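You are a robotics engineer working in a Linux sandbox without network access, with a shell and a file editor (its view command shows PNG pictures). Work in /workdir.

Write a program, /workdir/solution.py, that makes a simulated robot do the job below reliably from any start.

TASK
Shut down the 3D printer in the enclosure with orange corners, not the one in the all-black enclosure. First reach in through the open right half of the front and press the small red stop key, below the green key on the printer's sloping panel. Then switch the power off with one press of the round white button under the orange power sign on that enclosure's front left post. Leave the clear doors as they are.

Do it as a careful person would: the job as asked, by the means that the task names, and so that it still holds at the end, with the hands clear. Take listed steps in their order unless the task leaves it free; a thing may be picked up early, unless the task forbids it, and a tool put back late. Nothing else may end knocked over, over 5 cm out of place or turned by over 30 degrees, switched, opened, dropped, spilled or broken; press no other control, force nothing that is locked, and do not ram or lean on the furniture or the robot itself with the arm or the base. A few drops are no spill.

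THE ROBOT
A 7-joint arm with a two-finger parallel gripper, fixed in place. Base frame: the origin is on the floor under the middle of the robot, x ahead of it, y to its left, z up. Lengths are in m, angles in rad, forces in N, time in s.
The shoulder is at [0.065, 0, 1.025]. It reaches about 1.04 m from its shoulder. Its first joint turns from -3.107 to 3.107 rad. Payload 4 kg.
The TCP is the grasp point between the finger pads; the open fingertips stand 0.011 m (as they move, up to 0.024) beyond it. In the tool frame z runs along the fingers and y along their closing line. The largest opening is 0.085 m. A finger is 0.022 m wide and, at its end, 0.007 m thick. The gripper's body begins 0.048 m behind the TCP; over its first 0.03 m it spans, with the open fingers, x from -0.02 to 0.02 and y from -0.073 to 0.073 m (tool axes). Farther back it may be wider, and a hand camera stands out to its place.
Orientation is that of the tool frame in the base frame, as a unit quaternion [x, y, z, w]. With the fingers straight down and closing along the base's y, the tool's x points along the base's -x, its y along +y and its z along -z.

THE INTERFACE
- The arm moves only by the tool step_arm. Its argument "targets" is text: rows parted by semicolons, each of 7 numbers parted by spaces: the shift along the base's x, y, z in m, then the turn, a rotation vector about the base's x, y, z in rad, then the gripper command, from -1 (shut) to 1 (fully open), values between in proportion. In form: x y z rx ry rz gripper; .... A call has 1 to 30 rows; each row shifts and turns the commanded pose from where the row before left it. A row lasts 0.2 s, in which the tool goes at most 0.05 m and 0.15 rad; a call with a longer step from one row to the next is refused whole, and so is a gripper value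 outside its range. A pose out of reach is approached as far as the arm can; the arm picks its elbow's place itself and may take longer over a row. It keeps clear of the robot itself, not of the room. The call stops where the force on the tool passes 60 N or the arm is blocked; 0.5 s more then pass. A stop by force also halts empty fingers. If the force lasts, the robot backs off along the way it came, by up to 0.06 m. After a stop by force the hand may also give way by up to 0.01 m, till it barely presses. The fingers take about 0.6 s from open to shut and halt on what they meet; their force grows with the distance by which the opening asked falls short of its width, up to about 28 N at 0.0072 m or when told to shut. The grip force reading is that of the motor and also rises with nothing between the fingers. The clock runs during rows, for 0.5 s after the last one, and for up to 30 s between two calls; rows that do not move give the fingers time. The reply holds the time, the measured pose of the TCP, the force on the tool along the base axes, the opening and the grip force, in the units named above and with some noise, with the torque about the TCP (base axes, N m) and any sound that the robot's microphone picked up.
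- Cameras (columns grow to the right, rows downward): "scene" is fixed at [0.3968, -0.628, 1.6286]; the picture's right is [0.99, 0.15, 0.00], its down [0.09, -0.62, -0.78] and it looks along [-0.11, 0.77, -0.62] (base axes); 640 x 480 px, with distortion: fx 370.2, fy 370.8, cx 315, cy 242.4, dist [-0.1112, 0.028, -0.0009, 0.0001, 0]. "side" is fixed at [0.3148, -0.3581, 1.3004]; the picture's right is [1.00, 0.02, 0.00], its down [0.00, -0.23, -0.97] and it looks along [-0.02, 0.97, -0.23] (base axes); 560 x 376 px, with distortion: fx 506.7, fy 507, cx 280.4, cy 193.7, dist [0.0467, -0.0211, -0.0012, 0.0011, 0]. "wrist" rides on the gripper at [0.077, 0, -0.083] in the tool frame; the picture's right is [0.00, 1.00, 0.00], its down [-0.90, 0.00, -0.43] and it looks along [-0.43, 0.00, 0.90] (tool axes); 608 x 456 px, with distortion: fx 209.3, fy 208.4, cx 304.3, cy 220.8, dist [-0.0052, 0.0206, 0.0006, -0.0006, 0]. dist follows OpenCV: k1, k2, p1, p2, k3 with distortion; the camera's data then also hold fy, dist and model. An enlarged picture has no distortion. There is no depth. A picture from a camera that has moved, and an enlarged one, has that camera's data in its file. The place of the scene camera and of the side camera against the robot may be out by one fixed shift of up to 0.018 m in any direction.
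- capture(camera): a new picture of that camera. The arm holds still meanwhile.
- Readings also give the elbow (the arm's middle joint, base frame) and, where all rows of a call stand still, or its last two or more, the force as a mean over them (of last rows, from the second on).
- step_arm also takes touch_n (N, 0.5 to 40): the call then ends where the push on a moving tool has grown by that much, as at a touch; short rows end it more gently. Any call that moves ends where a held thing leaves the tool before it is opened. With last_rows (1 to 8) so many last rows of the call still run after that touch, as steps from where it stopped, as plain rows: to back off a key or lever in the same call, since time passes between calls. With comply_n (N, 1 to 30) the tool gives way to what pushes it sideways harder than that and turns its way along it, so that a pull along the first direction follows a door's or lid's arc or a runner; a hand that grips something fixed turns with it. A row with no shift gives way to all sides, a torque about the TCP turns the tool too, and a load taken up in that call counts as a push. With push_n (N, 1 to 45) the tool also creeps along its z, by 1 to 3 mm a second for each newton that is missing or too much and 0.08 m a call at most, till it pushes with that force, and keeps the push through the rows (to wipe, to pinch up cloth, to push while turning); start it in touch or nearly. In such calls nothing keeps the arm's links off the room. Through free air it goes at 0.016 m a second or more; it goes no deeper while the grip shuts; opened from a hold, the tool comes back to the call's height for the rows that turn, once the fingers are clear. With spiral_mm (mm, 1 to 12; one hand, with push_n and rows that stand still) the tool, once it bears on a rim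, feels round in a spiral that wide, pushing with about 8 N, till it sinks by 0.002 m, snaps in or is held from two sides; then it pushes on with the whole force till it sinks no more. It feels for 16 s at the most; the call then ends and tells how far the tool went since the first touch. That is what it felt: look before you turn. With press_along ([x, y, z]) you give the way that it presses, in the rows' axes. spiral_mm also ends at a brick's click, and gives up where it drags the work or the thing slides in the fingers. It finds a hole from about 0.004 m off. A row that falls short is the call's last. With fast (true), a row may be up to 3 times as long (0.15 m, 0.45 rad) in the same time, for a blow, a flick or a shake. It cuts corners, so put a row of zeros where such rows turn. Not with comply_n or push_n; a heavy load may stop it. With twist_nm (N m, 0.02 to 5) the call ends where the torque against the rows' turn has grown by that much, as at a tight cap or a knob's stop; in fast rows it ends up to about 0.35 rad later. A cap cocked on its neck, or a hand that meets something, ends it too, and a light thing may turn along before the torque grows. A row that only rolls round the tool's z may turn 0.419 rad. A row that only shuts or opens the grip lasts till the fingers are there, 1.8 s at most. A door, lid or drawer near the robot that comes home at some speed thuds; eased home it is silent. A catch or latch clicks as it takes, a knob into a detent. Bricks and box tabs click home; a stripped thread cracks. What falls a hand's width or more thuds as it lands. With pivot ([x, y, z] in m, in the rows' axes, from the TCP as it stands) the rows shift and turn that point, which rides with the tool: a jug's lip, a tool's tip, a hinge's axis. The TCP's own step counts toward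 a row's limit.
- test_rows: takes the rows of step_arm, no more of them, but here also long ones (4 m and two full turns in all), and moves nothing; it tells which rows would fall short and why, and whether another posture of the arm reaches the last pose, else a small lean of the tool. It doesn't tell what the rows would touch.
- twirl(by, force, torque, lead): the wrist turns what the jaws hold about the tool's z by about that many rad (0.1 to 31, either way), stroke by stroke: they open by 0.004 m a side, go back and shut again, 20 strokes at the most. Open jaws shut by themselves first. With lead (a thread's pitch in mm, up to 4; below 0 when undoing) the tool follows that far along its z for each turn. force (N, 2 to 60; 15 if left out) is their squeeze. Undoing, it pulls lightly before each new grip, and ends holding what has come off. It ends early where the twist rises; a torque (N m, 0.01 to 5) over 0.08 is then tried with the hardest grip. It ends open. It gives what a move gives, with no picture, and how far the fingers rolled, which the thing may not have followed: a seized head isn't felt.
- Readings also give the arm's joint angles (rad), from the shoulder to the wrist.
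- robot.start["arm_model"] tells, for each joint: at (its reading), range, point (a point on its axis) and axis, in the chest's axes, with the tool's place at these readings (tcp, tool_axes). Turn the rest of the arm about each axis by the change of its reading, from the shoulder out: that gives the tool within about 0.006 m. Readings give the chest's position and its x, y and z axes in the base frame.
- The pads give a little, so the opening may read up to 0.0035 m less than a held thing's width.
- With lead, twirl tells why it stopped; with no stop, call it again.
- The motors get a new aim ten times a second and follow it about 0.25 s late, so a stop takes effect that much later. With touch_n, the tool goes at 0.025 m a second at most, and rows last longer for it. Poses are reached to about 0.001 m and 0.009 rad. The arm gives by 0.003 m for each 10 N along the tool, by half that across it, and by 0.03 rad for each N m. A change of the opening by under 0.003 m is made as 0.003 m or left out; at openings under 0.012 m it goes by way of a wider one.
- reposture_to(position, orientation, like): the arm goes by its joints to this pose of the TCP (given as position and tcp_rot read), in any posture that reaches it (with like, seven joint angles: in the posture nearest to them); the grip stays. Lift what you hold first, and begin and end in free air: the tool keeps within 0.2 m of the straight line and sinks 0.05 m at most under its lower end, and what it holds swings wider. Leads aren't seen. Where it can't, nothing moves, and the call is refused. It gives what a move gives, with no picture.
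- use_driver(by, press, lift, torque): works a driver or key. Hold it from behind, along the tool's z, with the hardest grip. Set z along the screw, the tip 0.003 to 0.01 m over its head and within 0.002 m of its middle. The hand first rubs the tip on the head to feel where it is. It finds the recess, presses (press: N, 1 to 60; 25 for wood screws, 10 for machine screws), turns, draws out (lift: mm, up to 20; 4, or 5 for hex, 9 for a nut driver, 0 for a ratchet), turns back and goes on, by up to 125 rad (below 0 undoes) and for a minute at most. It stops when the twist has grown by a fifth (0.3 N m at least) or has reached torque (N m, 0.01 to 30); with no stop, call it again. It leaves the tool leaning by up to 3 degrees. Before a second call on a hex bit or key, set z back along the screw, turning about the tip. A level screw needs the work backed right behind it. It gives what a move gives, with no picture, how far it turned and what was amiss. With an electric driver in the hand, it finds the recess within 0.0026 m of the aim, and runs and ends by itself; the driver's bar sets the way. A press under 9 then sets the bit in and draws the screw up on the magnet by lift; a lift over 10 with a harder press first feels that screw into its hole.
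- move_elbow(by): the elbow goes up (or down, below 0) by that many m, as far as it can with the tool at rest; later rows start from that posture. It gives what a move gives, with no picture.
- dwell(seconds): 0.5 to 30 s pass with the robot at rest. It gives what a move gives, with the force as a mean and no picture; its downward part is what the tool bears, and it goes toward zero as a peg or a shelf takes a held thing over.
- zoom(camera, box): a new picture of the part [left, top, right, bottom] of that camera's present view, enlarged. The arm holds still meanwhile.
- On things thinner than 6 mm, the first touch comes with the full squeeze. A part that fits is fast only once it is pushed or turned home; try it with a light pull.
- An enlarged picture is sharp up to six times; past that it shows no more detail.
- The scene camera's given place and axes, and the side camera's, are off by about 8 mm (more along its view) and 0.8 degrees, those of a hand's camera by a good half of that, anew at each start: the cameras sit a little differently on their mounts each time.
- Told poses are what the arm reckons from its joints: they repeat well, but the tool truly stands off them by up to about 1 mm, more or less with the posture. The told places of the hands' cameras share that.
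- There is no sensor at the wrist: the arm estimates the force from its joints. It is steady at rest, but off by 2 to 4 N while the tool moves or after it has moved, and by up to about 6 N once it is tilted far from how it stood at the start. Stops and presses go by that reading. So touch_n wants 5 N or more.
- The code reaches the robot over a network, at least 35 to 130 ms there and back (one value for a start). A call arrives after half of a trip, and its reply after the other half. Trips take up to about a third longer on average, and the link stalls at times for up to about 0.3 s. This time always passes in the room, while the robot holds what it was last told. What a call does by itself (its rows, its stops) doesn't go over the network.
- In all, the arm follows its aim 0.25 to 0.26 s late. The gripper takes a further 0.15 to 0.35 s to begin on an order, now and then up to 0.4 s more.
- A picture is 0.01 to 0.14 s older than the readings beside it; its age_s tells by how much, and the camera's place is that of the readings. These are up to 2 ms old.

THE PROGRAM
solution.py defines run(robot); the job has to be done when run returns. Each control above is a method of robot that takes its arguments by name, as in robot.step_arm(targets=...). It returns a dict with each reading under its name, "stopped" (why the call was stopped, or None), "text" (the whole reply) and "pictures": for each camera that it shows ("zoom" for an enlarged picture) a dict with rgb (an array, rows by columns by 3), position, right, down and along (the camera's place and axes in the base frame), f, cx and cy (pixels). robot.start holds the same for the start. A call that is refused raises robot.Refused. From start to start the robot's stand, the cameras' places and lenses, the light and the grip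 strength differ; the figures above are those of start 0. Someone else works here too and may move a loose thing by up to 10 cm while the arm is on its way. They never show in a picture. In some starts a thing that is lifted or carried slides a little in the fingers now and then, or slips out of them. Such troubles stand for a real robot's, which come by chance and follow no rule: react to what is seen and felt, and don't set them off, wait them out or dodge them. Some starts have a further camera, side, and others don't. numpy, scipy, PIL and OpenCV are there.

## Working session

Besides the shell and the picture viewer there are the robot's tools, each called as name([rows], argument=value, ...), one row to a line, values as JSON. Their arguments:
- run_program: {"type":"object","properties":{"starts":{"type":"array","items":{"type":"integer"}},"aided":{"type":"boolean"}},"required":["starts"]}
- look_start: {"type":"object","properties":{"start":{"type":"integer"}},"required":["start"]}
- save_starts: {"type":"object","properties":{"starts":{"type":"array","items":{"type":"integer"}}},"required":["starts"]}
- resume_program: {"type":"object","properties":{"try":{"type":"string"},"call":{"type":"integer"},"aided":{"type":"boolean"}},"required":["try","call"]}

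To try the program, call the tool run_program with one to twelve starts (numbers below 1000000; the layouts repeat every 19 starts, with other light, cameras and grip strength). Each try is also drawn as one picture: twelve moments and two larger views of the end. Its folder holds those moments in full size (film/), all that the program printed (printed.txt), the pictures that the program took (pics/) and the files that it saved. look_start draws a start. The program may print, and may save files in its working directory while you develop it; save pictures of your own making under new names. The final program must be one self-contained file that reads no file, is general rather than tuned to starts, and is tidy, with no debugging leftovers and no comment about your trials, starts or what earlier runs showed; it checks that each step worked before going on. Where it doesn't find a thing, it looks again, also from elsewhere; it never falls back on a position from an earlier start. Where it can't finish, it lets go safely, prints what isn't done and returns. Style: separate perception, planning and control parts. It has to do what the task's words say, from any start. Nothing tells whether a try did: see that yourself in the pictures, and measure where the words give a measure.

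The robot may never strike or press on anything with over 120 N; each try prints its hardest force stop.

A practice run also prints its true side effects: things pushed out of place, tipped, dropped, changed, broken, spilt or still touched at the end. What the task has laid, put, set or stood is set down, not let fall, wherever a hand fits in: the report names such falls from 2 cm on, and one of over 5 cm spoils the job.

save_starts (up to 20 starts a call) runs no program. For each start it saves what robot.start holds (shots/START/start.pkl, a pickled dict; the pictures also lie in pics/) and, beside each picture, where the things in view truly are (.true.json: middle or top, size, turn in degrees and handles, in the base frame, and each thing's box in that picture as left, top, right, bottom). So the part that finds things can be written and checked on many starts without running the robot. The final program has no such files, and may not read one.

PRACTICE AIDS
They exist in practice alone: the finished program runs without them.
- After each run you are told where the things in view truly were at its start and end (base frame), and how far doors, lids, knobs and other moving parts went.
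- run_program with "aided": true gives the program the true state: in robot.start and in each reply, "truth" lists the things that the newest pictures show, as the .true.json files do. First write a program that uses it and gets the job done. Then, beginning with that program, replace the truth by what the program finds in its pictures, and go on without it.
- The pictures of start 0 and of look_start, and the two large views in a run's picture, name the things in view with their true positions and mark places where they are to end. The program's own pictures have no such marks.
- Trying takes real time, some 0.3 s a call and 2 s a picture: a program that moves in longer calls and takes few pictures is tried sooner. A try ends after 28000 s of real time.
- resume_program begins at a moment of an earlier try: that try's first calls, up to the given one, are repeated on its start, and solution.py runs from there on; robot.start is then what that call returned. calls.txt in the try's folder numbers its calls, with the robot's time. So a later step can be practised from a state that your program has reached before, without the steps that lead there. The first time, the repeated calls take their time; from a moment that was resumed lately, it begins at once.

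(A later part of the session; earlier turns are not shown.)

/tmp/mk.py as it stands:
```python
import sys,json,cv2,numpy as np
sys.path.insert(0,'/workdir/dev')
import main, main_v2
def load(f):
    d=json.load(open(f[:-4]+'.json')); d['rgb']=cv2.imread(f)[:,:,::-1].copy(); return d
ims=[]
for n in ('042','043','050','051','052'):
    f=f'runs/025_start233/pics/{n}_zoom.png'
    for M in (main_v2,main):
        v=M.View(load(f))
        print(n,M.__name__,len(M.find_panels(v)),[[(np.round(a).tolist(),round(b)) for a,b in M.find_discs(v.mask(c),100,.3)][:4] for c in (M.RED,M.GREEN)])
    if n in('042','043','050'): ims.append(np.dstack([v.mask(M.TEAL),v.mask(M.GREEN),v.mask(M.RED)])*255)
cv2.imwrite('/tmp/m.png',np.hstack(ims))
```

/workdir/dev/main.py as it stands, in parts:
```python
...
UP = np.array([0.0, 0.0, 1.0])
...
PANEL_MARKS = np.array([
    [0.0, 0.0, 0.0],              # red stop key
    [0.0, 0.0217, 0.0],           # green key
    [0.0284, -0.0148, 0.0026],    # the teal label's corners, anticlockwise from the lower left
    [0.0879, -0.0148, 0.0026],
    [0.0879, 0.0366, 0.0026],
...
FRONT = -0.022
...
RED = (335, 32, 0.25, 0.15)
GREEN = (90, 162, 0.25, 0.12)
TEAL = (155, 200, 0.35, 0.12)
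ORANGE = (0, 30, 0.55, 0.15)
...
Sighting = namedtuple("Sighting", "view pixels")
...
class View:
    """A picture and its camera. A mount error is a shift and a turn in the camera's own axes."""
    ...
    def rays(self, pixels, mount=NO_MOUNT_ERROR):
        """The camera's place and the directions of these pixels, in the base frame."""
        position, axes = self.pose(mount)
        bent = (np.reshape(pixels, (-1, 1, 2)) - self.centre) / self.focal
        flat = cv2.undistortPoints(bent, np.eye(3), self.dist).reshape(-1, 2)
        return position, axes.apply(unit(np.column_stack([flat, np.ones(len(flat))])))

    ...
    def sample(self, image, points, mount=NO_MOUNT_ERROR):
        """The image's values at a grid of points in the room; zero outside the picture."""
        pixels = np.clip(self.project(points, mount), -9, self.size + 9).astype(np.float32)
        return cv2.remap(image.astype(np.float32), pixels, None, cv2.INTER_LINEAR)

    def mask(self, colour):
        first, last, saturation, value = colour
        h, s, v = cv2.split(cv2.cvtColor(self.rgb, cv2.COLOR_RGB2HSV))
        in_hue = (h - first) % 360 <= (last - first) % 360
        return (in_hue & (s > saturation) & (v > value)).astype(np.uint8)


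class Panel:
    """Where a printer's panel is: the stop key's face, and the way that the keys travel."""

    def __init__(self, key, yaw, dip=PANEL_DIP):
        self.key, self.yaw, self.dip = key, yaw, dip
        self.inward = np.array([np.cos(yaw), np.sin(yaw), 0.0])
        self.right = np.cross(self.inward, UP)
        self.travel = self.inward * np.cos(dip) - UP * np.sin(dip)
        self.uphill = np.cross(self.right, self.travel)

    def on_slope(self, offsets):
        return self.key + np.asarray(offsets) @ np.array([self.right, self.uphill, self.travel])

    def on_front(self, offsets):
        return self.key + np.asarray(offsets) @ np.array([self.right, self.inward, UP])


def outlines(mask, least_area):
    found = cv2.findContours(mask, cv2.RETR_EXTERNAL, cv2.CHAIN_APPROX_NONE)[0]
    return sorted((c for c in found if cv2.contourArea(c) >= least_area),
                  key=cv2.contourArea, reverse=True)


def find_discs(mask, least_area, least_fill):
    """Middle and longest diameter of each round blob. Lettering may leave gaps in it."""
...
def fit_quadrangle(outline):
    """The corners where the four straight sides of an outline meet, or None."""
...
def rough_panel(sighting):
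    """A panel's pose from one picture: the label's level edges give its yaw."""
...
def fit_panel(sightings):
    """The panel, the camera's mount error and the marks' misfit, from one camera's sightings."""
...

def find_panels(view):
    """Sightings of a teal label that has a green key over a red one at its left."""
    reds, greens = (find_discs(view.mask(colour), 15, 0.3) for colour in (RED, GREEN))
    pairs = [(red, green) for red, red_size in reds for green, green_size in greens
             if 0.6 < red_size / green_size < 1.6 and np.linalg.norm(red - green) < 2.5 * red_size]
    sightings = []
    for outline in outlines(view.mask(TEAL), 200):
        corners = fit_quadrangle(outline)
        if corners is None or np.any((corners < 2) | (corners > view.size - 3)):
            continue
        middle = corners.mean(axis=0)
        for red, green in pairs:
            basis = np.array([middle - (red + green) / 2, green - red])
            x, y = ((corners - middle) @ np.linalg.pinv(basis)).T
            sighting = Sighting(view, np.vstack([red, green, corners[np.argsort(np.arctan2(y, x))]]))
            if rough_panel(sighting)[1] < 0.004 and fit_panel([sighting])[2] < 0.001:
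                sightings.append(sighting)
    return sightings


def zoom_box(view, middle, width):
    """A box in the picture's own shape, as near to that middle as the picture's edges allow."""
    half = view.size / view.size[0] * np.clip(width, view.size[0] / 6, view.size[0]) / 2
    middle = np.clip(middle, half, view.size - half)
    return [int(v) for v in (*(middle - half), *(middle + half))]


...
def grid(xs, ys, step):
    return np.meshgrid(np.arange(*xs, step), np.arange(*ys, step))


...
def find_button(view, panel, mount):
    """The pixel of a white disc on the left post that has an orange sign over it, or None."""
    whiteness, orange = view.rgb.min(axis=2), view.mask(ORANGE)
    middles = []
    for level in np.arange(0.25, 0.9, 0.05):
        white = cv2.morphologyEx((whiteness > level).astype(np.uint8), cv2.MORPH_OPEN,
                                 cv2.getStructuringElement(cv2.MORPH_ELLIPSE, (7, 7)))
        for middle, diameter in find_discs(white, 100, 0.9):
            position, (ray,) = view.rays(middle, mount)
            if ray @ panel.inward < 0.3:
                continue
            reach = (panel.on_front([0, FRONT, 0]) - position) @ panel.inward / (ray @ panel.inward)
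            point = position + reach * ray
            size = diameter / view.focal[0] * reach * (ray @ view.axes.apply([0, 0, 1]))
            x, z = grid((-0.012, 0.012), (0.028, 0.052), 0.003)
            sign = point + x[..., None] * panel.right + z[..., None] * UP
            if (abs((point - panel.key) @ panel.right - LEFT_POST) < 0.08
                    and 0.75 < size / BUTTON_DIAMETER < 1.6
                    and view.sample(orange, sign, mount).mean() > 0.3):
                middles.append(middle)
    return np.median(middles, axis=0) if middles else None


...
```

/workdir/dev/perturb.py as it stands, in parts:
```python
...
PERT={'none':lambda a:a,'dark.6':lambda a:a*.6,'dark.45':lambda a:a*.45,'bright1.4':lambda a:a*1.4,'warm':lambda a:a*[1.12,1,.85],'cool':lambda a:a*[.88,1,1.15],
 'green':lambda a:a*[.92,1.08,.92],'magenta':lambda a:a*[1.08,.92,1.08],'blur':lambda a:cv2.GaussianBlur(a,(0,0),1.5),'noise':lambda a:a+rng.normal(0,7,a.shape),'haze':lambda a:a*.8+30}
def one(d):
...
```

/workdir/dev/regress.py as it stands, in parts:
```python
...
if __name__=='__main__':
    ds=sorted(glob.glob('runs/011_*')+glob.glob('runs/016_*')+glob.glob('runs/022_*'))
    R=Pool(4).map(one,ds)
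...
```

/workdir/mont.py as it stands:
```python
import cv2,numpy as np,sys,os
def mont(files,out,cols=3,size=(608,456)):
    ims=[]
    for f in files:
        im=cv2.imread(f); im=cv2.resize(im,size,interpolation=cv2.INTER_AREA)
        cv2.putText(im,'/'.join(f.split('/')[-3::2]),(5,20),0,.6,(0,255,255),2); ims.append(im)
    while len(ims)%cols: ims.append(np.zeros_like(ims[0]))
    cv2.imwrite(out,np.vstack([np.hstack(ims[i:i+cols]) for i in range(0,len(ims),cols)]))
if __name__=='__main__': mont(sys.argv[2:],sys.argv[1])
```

View /tmp/m.png

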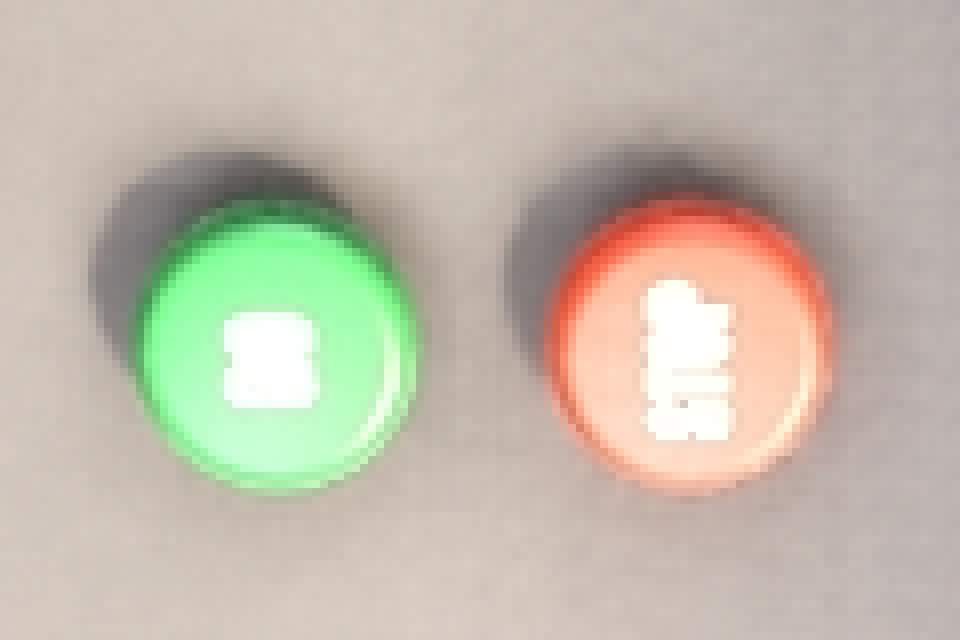

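```bash
cd /workdir && cat > dev/subset.py <<'E'
import json, glob, sys, itertools, numpy as np
sys.path.insert(0,'/workdir/dev')
from main import *
from multiprocessing import Pool
def load(f):
    d=json.load(open(f[:-4]+'.json')); d['rgb']=cv2.imread(f)[:,:,::-1].copy(); return d
def one(d):
    fs=sorted(glob.glob(d+'/pics/*.png'))
    first=[i for i,f in enumerate(fs) if 'wrist' in f and '000_' not in f][0]
    fs=fs[first:]
    zooms=[f for f in fs if 'zoom' in f]; posts=[f for i,f in enumerate(fs) if 'wrist' in f and 'zoom' not in fs[i+1]]
    S=[find_panels(View(load(f)))[0] for f in zooms[:5]]
    P,mount,_=fit_panel(S); out={}
    for c in itertools.combinations(range(5),3):
        Q=fit_panel([S[i] for i in c])[0]; e=Q.key-P.key
        out[c]=(np.linalg.norm(np.cross(e,P.travel))*1e3,abs(e@P.travel)*1e3)
    sh=[]
    for f in posts:
        v=View(load(f)); px=find_button(v,P,mount)
        position,(ray,)=v.rays(px,mount)
        reach=(P.on_front([0,FRONT,0])-position)@P.inward/(ray@P.inward); point=position+reach*ray
        x,z=grid((-0.012,0.012),(0.028,0.052),0.003); sign=point+x[...,None]*P.right+z[...,None]*UP
        hsv=cv2.cvtColor(v.rgb,cv2.COLOR_RGB2HSV)
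        s=v.sample(hsv[...,1],sign,mount); h=v.sample(hsv[...,0],sign,mount); k=s>np.median(s)
        sh.append((v.sample(v.mask(ORANGE),sign,mount).mean(),np.median(h[k]),np.median(s[k])))
    return out,sh
if __name__=='__main__':
    ds=sorted(sum([glob.glob(f'runs/{n}_*') for n in ('011','016','022','024')],[]))
    R=Pool(4).map(one,ds)
    for c in R[0][0]:
        a=np.array([r[0][c] for r in R]); print(c,'lateral mean %.1f max %.1f depth mean %.1f max %.1f'%(a[:,0].mean(),a[:,0].max(),a[:,1].mean(),a[:,1].max()))
    for d,r in zip(ds,R): print(d,np.round(r[1],2).tolist())
E
OMP_NUM_THREADS=1 python3 dev/subset.py;  M=$(ls mont.py dev/mont.py 2>/dev/null | head -1); P=runs/025_start233/pics; python3 $M /tmp/m.png $P/071_wrist.png $P/074_wrist.png $P/000_scene.png
```

```text
(0, 1, 2) lateral mean 0.2 max 0.3 depth mean 1.2 max 4.2
(0, 1, 3) lateral mean 0.1 max 0.2 depth mean 2.3 max 7.7
(0, 1, 4) lateral mean 0.1 max 0.4 depth mean 1.2 max 5.0
(0, 2, 3) lateral mean 0.1 max 0.3 depth mean 1.3 max 4.6
(0, 2, 4) lateral mean 0.2 max 0.5 depth mean 1.0 max 4.6
(0, 3, 4) lateral mean 0.9 max 2.7 depth mean 3.1 max 12.6
(1, 2, 3) lateral mean 0.0 max 0.1 depth mean 3.8 max 10.0
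(1, 2, 4) lateral mean 0.1 max 0.3 depth mean 3.1 max 11.7
(1, 3, 4) lateral mean 0.1 max 0.2 depth mean 3.3 max 13.4
(2, 3, 4) lateral mean 0.1 max 0.3 depth mean 3.3 max 13.6
runs/011_start19 [[0.9800000190734863, 12.920000076293945, 0.7400000095367432], [0.9700000286102295, 12.40999984741211, 0.7200000286102295]]
runs/011_start20 [[0.9900000095367432, 13.279999732971191, 0.800000011920929], [0.9800000190734863, 12.119999885559082, 0.7599999904632568]]
runs/011_start21 [[1.0, 14.0, 0.8500000238418579], [0.9800000190734863, 13.25, 0.800000011920929]]
runs/011_start22 [[0.9900000095367432, 14.15999984741211, 0.8600000143051147], [0.8799999952316284, 12.489999771118164, 0.8199999928474426]]
runs/011_start23 [[1.0, 16.020000457763672, 0.9100000262260437], [0.9399999976158142, 14.039999961853027, 0.8500000238418579]]
runs/011_start27 [[1.0, 13.800000190734863, 0.8500000238418579], [0.9900000095367432, 13.529999732971191, 0.8299999833106995]]
runs/011_start30 [[1.0, 14.199999809265137, 0.8700000047683716], [0.9300000071525574, 14.84000015258789, 0.7900000214576721]]
runs/011_start33 [[1.0, 17.559999465942383, 0.9300000071525574], [1.0, 15.729999542236328, 0.8899999856948853]]
runs/016_start24 [[1.0, 18.760000228881836, 0.9100000262260437], [0.9599999785423279, 16.229999542236328, 0.8700000047683716]]
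runs/016_start25 [[0.9900000095367432, 17.059999465942383, 0.8100000023841858], [0.9200000166893005, 16.739999771118164, 0.7400000095367432]]
runs/016_start26 [[0.9900000095367432, 13.899999618530273, 0.8500000238418579], [0.9599999785423279, 12.479999542236328, 0.7799999713897705]]
runs/016_start38 [[1.0, 16.049999237060547, 0.9100000262260437], [0.8899999856948853, 14.710000038146973, 0.8700000047683716]]
runs/016_start39 [[1.0, 16.75, 0.9399999976158142], [0.9700000286102295, 15.670000076293945, 0.8799999952316284]]
runs/016_start47 [[0.9900000095367432, 14.050000190734863, 0.7799999713897705], [0.9900000095367432, 13.449999809265137, 0.7099999785423279]]
runs/016_start51 [[0.9800000190734863, 13.0600004196167, 0.7599999904632568], [0.9100000262260437, 12.140000343322754, 0.6899999976158142]]
runs/016_start55 [[1.0, 13.539999961853027, 0.8299999833106995], [0.9700000286102295, 13.220000267028809, 0.7900000214576721]]
runs/022_start209 [[0.9900000095367432, 14.880000114440918, 0.8799999952316284], [0.9300000071525574, 13.850000381469727, 0.8399999737739563]]
runs/022_start220 [[1.0, 16.690000534057617, 0.9300000071525574], [0.8799999952316284, 14.869999885559082, 0.8799999952316284]]
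runs/022_start221 [[1.0, 16.75, 0.9599999785423279], [0.9700000286102295, 15.220000267028809, 0.9100000262260437]]
runs/022_start233 [[0.9800000190734863, 21.030000686645508, 0.800000011920929], [0.9300000071525574, 18.469999313354492, 0.75]]
runs/022_start246 [[0.9800000190734863, 13.470000267028809, 0.7799999713897705], [0.9599999785423279, 13.319999694824219, 0.7300000190734863]]
runs/022_start247 [[1.0, 13.300000190734863, 0.7699999809265137], [0.9900000095367432, 12.529999732971191, 0.7400000095367432]]
runs/022_start252 [[1.0, 13.3100004196167, 0.8100000023841858], [0.9900000095367432, 12.859999656677246, 0.7699999809265137]]
runs/022_start269 [[0.9700000286102295, 11.550000190734863, 0.6800000071525574], [0.9700000286102295, 10.9399995803833, 0.6499999761581421]]
runs/022_start277 [[1.0, 18.18000030517578, 0.8600000143051147], [0.9399999976158142, 16.780000686645508, 0.8100000023841858]]
runs/022_start293 [[1.0, 15.109999656677246, 0.8799999952316284], [0.9599999785423279, 13.229999542236328, 0.8500000238418579]]
runs/024_start201 [[1.0, 13.130000114440918, 0.7699999809265137], [1.0, 12.329999923706055, 0.7300000190734863]]
runs/024_start204 [[0.9800000190734863, 13.84000015258789, 0.75], [0.9599999785423279, 12.5, 0.699999988079071]]
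runs/024_start236 [[0.9900000095367432, 13.470000267028809, 0.800000011920929], [0.9599999785423279, 12.710000038146973, 0.7599999904632568]]
runs/024_start238 [[1.0, 17.229999542236328, 0.9599999785423279], [0.9200000166893005, 15.630000114440918, 0.9300000071525574]]
runs/024_start260 [[1.0, 15.789999961853027, 0.8700000047683716], [0.949999988079071, 15.65999984741211, 0.8100000023841858]]
runs/024_start287 [[1.0, 14.609999656677246, 0.8799999952316284], [0.9800000190734863, 13.0, 0.800000011920929]]
```

View /tmp/m.png

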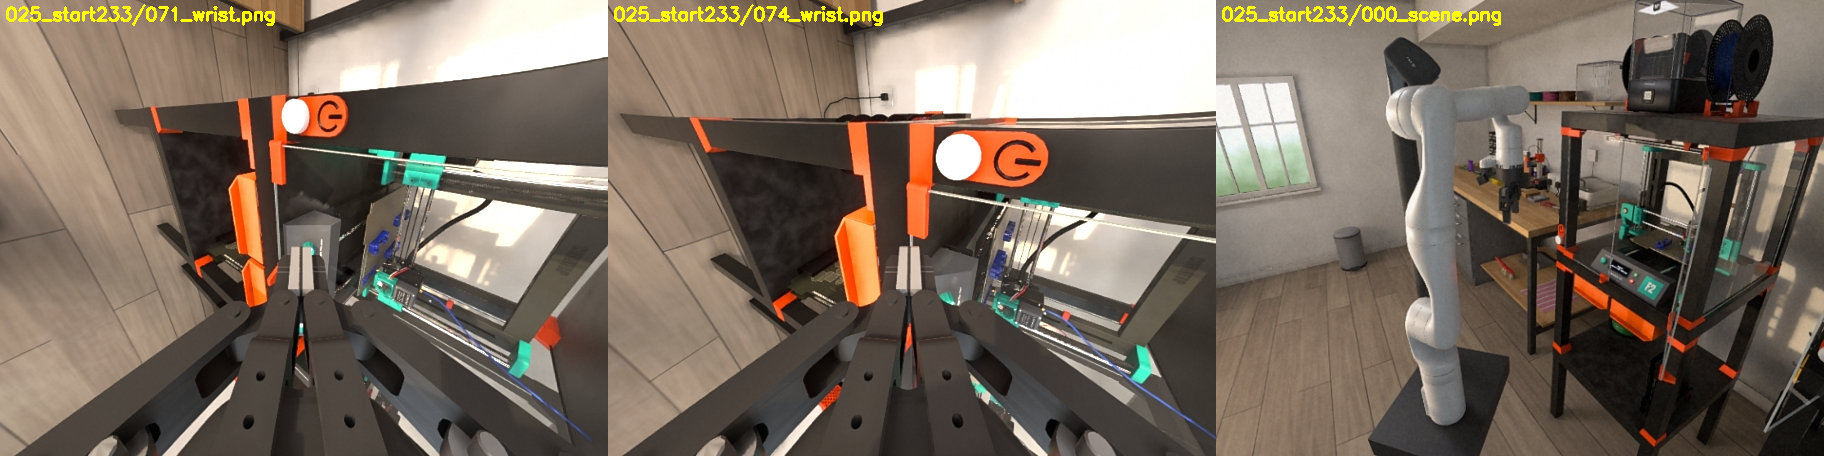

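```bash
cd /workdir && cp dev/main.py dev/main_v3.py && python3 - <<'E'
s=open('dev/main.py').read()
old=s[s.index("    def mask(self, colour):"):s.index("class Panel:")]
new='''    def mask(self, colour, fade=1.0):
        """Where the picture has that colour; with a fade below 1, also its paler tints."""
        first, last, saturation, value = colour
        h, s, v = cv2.split(cv2.cvtColor(self.rgb, cv2.COLOR_RGB2HSV))
        in_hue = (h - first) % 360 <= (last - first) % 360
        return (in_hue & (s > fade * saturation) & (v > value)).astype(np.uint8)


'''
s=s.replace(old,new)
old=s[s.index("def find_panels(view):"):s.index("def zoom_box(")]
new='''def find_key_pairs(view):
    """Middles of a red and a green disc side by side. Glare may leave the glossy keys pale."""
    reds, greens = ([disc for fade in (1.4, 1.0, 0.7, 0.45)
                     for disc in find_discs(view.mask(colour, fade), 15, 0.3)]
                    for colour in (RED, GREEN))
    return [(red, green) for red, red_size in reds for green, green_size in greens
            if 0.6 < red_size / green_size < 1.6 and np.linalg.norm(red - green) < 2.5 * red_size]


def in_mark_order(red, green, corners):
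    """The pixels of the keys and of the label's corners, in the order of PANEL_MARKS."""
    middle = corners.mean(axis=0)
    basis = np.array([middle - (red + green) / 2, green - red])
    x, y = ((corners - middle) @ np.linalg.pinv(basis)).T
    return np.vstack([red, green, corners[np.argsort(np.arctan2(y, x))]])


def find_panels(view):
    """Sightings of a teal label that has a green key over a red one at its left."""
    pairs, sightings = find_key_pairs(view), []
    for outline in outlines(view.mask(TEAL), 200) if pairs else ():
        corners = fit_quadrangle(outline)
        if corners is None or np.any((corners < 2) | (corners > view.size - 3)):
            continue
        best = min((Sighting(view, in_mark_order(*pair, corners)) for pair in pairs),
                   key=lambda sighting: rough_panel(sighting)[1])
        if rough_panel(best)[1] < 0.004 and fit_panel([best])[2] < 0.001:
            sightings.append(best)
    return sightings


'''
s=s.replace(old,new)
s=s.replace("whiteness, orange = view.rgb.min(axis=2), view.mask(ORANGE)","whiteness, orange = view.rgb.min(axis=2), view.mask(ORANGE, fade=0.7)")
open('dev/main.py','w').write(s)
p=open('dev/perturb.py').read()
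p=p.replace("'haze':lambda a:a*.8+30}","'haze':lambda a:a*.8+30,'glare':lambda a:a*1.1+50,'bright1.8':lambda a:a*1.8}").replace("glob.glob('runs/022_*'))","glob.glob('runs/022_*')+glob.glob('runs/024_*'))")
open('dev/perturb.py','w').write(p)
E
python3 /tmp/mk.py; time OMP_NUM_THREADS=1 python3 dev/perturb.py; OMP_NUM_THREADS=1 python3 dev/regress.py
```

```text
042 main_v2 0 [[], [([273.0, 300.0], 36)]]
042 main 1 [[], [([274.0, 302.0], 36)]]
043 main_v2 0 [[], []]
043 main 1 [[], [([288.0, 354.0], 29)]]
050 main_v2 0 [[], []]
050 main 1 [[], [([275.0, 313.0], 36)]]
051 main_v2 0 [[([49.0, 95.0], 22)], []]
051 main 1 [[([48.0, 95.0], 23)], [([289.0, 351.0], 28)]]
052 main_v2 1 [[([486.0, 328.0], 25), ([249.0, 113.0], 19)], [([451.0, 328.0], 23)]]
052 main 1 [[([486.0, 328.0], 24), ([249.0, 113.0], 19)], [([451.0, 328.0], 24)]]
32 runs
none       <5: 0 <4: 0 keyshift 0.0 misfit 0.43 | nobutton  0 shift 0.0 | lit>0.19 dark<0.000 unseen 0
dark.6     <5: 0 <4: 0 keyshift 0.1 misfit 0.43 | nobutton  0 shift 1.1 | lit>0.12 dark<0.000 unseen 0
dark.45    <5: 0 <4: 0 keyshift 0.2 misfit 0.43 | nobutton  0 shift 2.3 | lit>0.05 dark<0.000 unseen 0
bright1.4  <5: 0 <4: 0 keyshift 0.1 misfit 0.43 | nobutton  0 shift 1.6 | lit>0.20 dark<0.000 unseen 0
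warm       <5: 0 <4: 0 keyshift 0.1 misfit 0.44 | nobutton  0 shift 0.4 | lit>0.19 dark<0.000 unseen 0
cool       <5: 0 <4: 0 keyshift 0.1 misfit 0.43 | nobutton  0 shift 0.1 | lit>0.19 dark<0.000 unseen 0
green      <5: 0 <4: 0 keyshift 0.0 misfit 0.43 | nobutton  0 shift 0.4 | lit>0.19 dark<0.000 unseen 0
magenta    <5: 0 <4: 0 keyshift 0.0 misfit 0.43 | nobutton  0 shift 0.4 | lit>0.19 dark<0.000 unseen 0
blur       <5: 0 <4: 0 keyshift 0.2 misfit 0.41 | nobutton  0 shift 1.0 | lit>0.12 dark<0.000 unseen 0
noise      <5: 0 <4: 0 keyshift 0.1 misfit 0.43 | nobutton  0 shift 0.3 | lit>0.19 dark<0.000 unseen 0
haze       <5: 0 <4: 0 keyshift 0.2 misfit 0.46 | nobutton  0 shift 0.6 | lit>0.17 dark<0.000 unseen 0
glare      <5: 0 <4: 0 keyshift 0.3 misfit 0.49 | nobutton  0 shift 1.7 | lit>0.18 dark<0.000 unseen 0
bright1.8  <5: 5 <4: 3 keyshift 0.3 misfit 0.47 | nobutton  1 shift 1.8 | lit>0.19 dark<0.000 unseen 2
none 26 [ 26.   4. 169.  26.   4. 171.] []
dark.6 26 [ 26.   4. 165.  26.   4. 166.] []
bright1.3 26 [ 26.   4. 173.  26.   4. 176.] []
warm 26 [ 26.   4. 136.  26.   4. 168.] []
cool 26 [ 25.   4. 190.  26.   4. 171.] []
green 26 [ 26.   4. 161.  26.   4. 171.] []
magenta 26 [ 22.   4. 157.  26.   4. 172.] []
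real	1m59.251s
user	3m52.721s
sys	0m2.492s
```

```bash
cd /workdir && cat > dev/acc.py <<'E'
import json, glob, sys, time, numpy as np, cv2
sys.path.insert(0,'/workdir/dev')
import main, main_v2
from multiprocessing import Pool
def load(f):
    d=json.load(open(f[:-4]+'.json')); d['rgb']=cv2.imread(f)[:,:,::-1].copy(); return d
def truth(i):
    for c in ('scene','side','wrist'):
        T=json.load(open(f'shots/{i}/pics/000_{c}.true.json')); T=T if isinstance(T,list) else T.get('things',T)
        for t in T:
            if t['name']=='orange enclosure printer stop key': return np.array(t['handles'][0])
def one(d):
    i=int(d.split('start')[1]); T=truth(i if i>=200 else i%19)
    fs=sorted(glob.glob(d+'/pics/*.png'))
    allz=[f for f in fs if 'zoom' in f]
    first=[i for i,f in enumerate(fs) if 'wrist' in f and '000_' not in f][0]
    zooms=[f for f in fs[first:] if 'zoom' in f]
    out=[]
    for M in (main_v2,main):
        P=M.fit_panel([M.find_panels(M.View(load(f)))[0] for f in zooms[:5]])[0]
        e=P.key-T; out+=[e@P.right*1e3,e@P.uphill*1e3,e@P.travel*1e3]
    tm=0;n=0
    for f in allz:
        t=time.process_time(); v=main.View(load(f)); main.find_panels(v); tm=max(tm,time.process_time()-t); n=max(n,len(main.find_key_pairs(v)))
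    return out+[tm,n]
if __name__=='__main__':
    ds=sorted(sum([glob.glob(f'runs/{n}_*') for n in ('011','016','022','024')],[]))
    a=np.array(Pool(4).map(one,ds)); np.set_printoptions(precision=2,suppress=True)
    print('mean',a.mean(0)); print('std ',a.std(0)); print('min ',a.min(0)); print('max ',a.max(0))
E
OMP_NUM_THREADS=1 python3 dev/acc.py; awk 'length>100{print FILENAME": "FNR": "length}' dev/main.py; python3 -m pyflakes dev/main.py 2>&1 | head
```

```text
python3.13: No module named pyflakesmultiprocessing.pool.RemoteTraceback: 
"""
Traceback (most recent call last):
  File "/workdir/dev/acc.py", line 21, in one
    e=P.key-T; out+=[e@P.right*1e3,e@P.uphill*1e3,e@P.travel*1e3]
      ~~~~~^~
TypeError: unsupported operand type(s) for -: 'float' and 'NoneType'
"""

The above exception was the direct cause of the following exception:

Traceback (most recent call last):
  File "/workdir/dev/acc.py", line 28, in <module>
    a=np.array(Pool(4).map(one,ds)); np.set_printoptions(precision=2,suppress=True)
               ~~~~~~~~~~~^^^^^^^^
TypeError: unsupported operand type(s) for -: 'float' and 'NoneType'
```

```bash
cd /workdir && sed -i "s/    fs=sorted(glob.glob(d+'\/pics\/\*.png'))/    if T is None: return None\n    fs=sorted(glob.glob(d+'\/pics\/*.png'))/; s/a=np.array(Pool(4).map(one,ds))/a=np.array([r for r in Pool(4).map(one,ds) if r]); print(len(a))/" dev/acc.py && OMP_NUM_THREADS=1 python3 dev/acc.py
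```

```text
31
mean [-0.19  0.48  1.8  -0.16  0.48  1.76  0.09 16.84]
std  [0.88 0.57 1.64 0.87 0.57 1.57 0.01 2.37]
min  [-2.02 -0.84 -1.77 -1.94 -0.84 -1.47  0.07 16.  ]
max  [ 2.02  1.61  5.77  2.02  1.59  5.61  0.11 24.  ]
```

```bash
cd /workdir && cp dev/main.py solution.py && python3 - <<'E'
import ast,re
s=open('solution.py').read(); t=ast.parse(s)
names=[n.name for n in ast.walk(t) if isinstance(n,(ast.FunctionDef,ast.ClassDef))]+re.findall(r'^([A-Z_]+)\b',s,re.M)
print('unused',[n for n in set(names) if len(re.findall(r'\b'+n+r'\b',s))<2])
print('prints',re.findall(r'print\(.*',s)); print('open(' in s,'truth' in s)
E
sed -n 225,255p solution.py
```

```text
unused ['run']
prints ['print(f"The hand was stopped ({self.reading[\'stopped\']}) and goes back.")', 'print("The arm keeps its posture.")', 'print(f"Stopped: {trouble}. Not done: {\', \'.join(job.to_do) or \'nothing\'}.")', 'print("The stop key was pressed and the power is off.")']
False False
    reds, greens = ([disc for fade in (1.4, 1.0, 0.7, 0.45)
                     for disc in find_discs(view.mask(colour, fade), 15, 0.3)]
                    for colour in (RED, GREEN))
    return [(red, green) for red, red_size in reds for green, green_size in greens
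            if 0.6 < red_size / green_size < 1.6 and np.linalg.norm(red - green) < 2.5 * red_size]


def in_mark_order(red, green, corners):
    """The pixels of the keys and of the label's corners, in the order of PANEL_MARKS."""
    middle = corners.mean(axis=0)
    basis = np.array([middle - (red + green) / 2, green - red])
    x, y = ((corners - middle) @ np.linalg.pinv(basis)).T
    return np.vstack([red, green, corners[np.argsort(np.arctan2(y, x))]])


def find_panels(view):
    """Sightings of a teal label that has a green key over a red one at its left."""
    pairs, sightings = find_key_pairs(view), []
    for outline in outlines(view.mask(TEAL), 200) if pairs else ():
        corners = fit_quadrangle(outline)
        if corners is None or np.any((corners < 2) | (corners > view.size - 3)):
            continue
        best = min((Sighting(view, in_mark_order(*pair, corners)) for pair in pairs),
                   key=lambda sighting: rough_panel(sighting)[1])
        if rough_panel(best)[1] < 0.004 and fit_panel([best])[2] < 0.001:
            sightings.append(best)
    return sightings


def zoom_box(view, middle, width):
    """A box in the picture's own shape, as near to that middle as the picture's edges allow."""
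```

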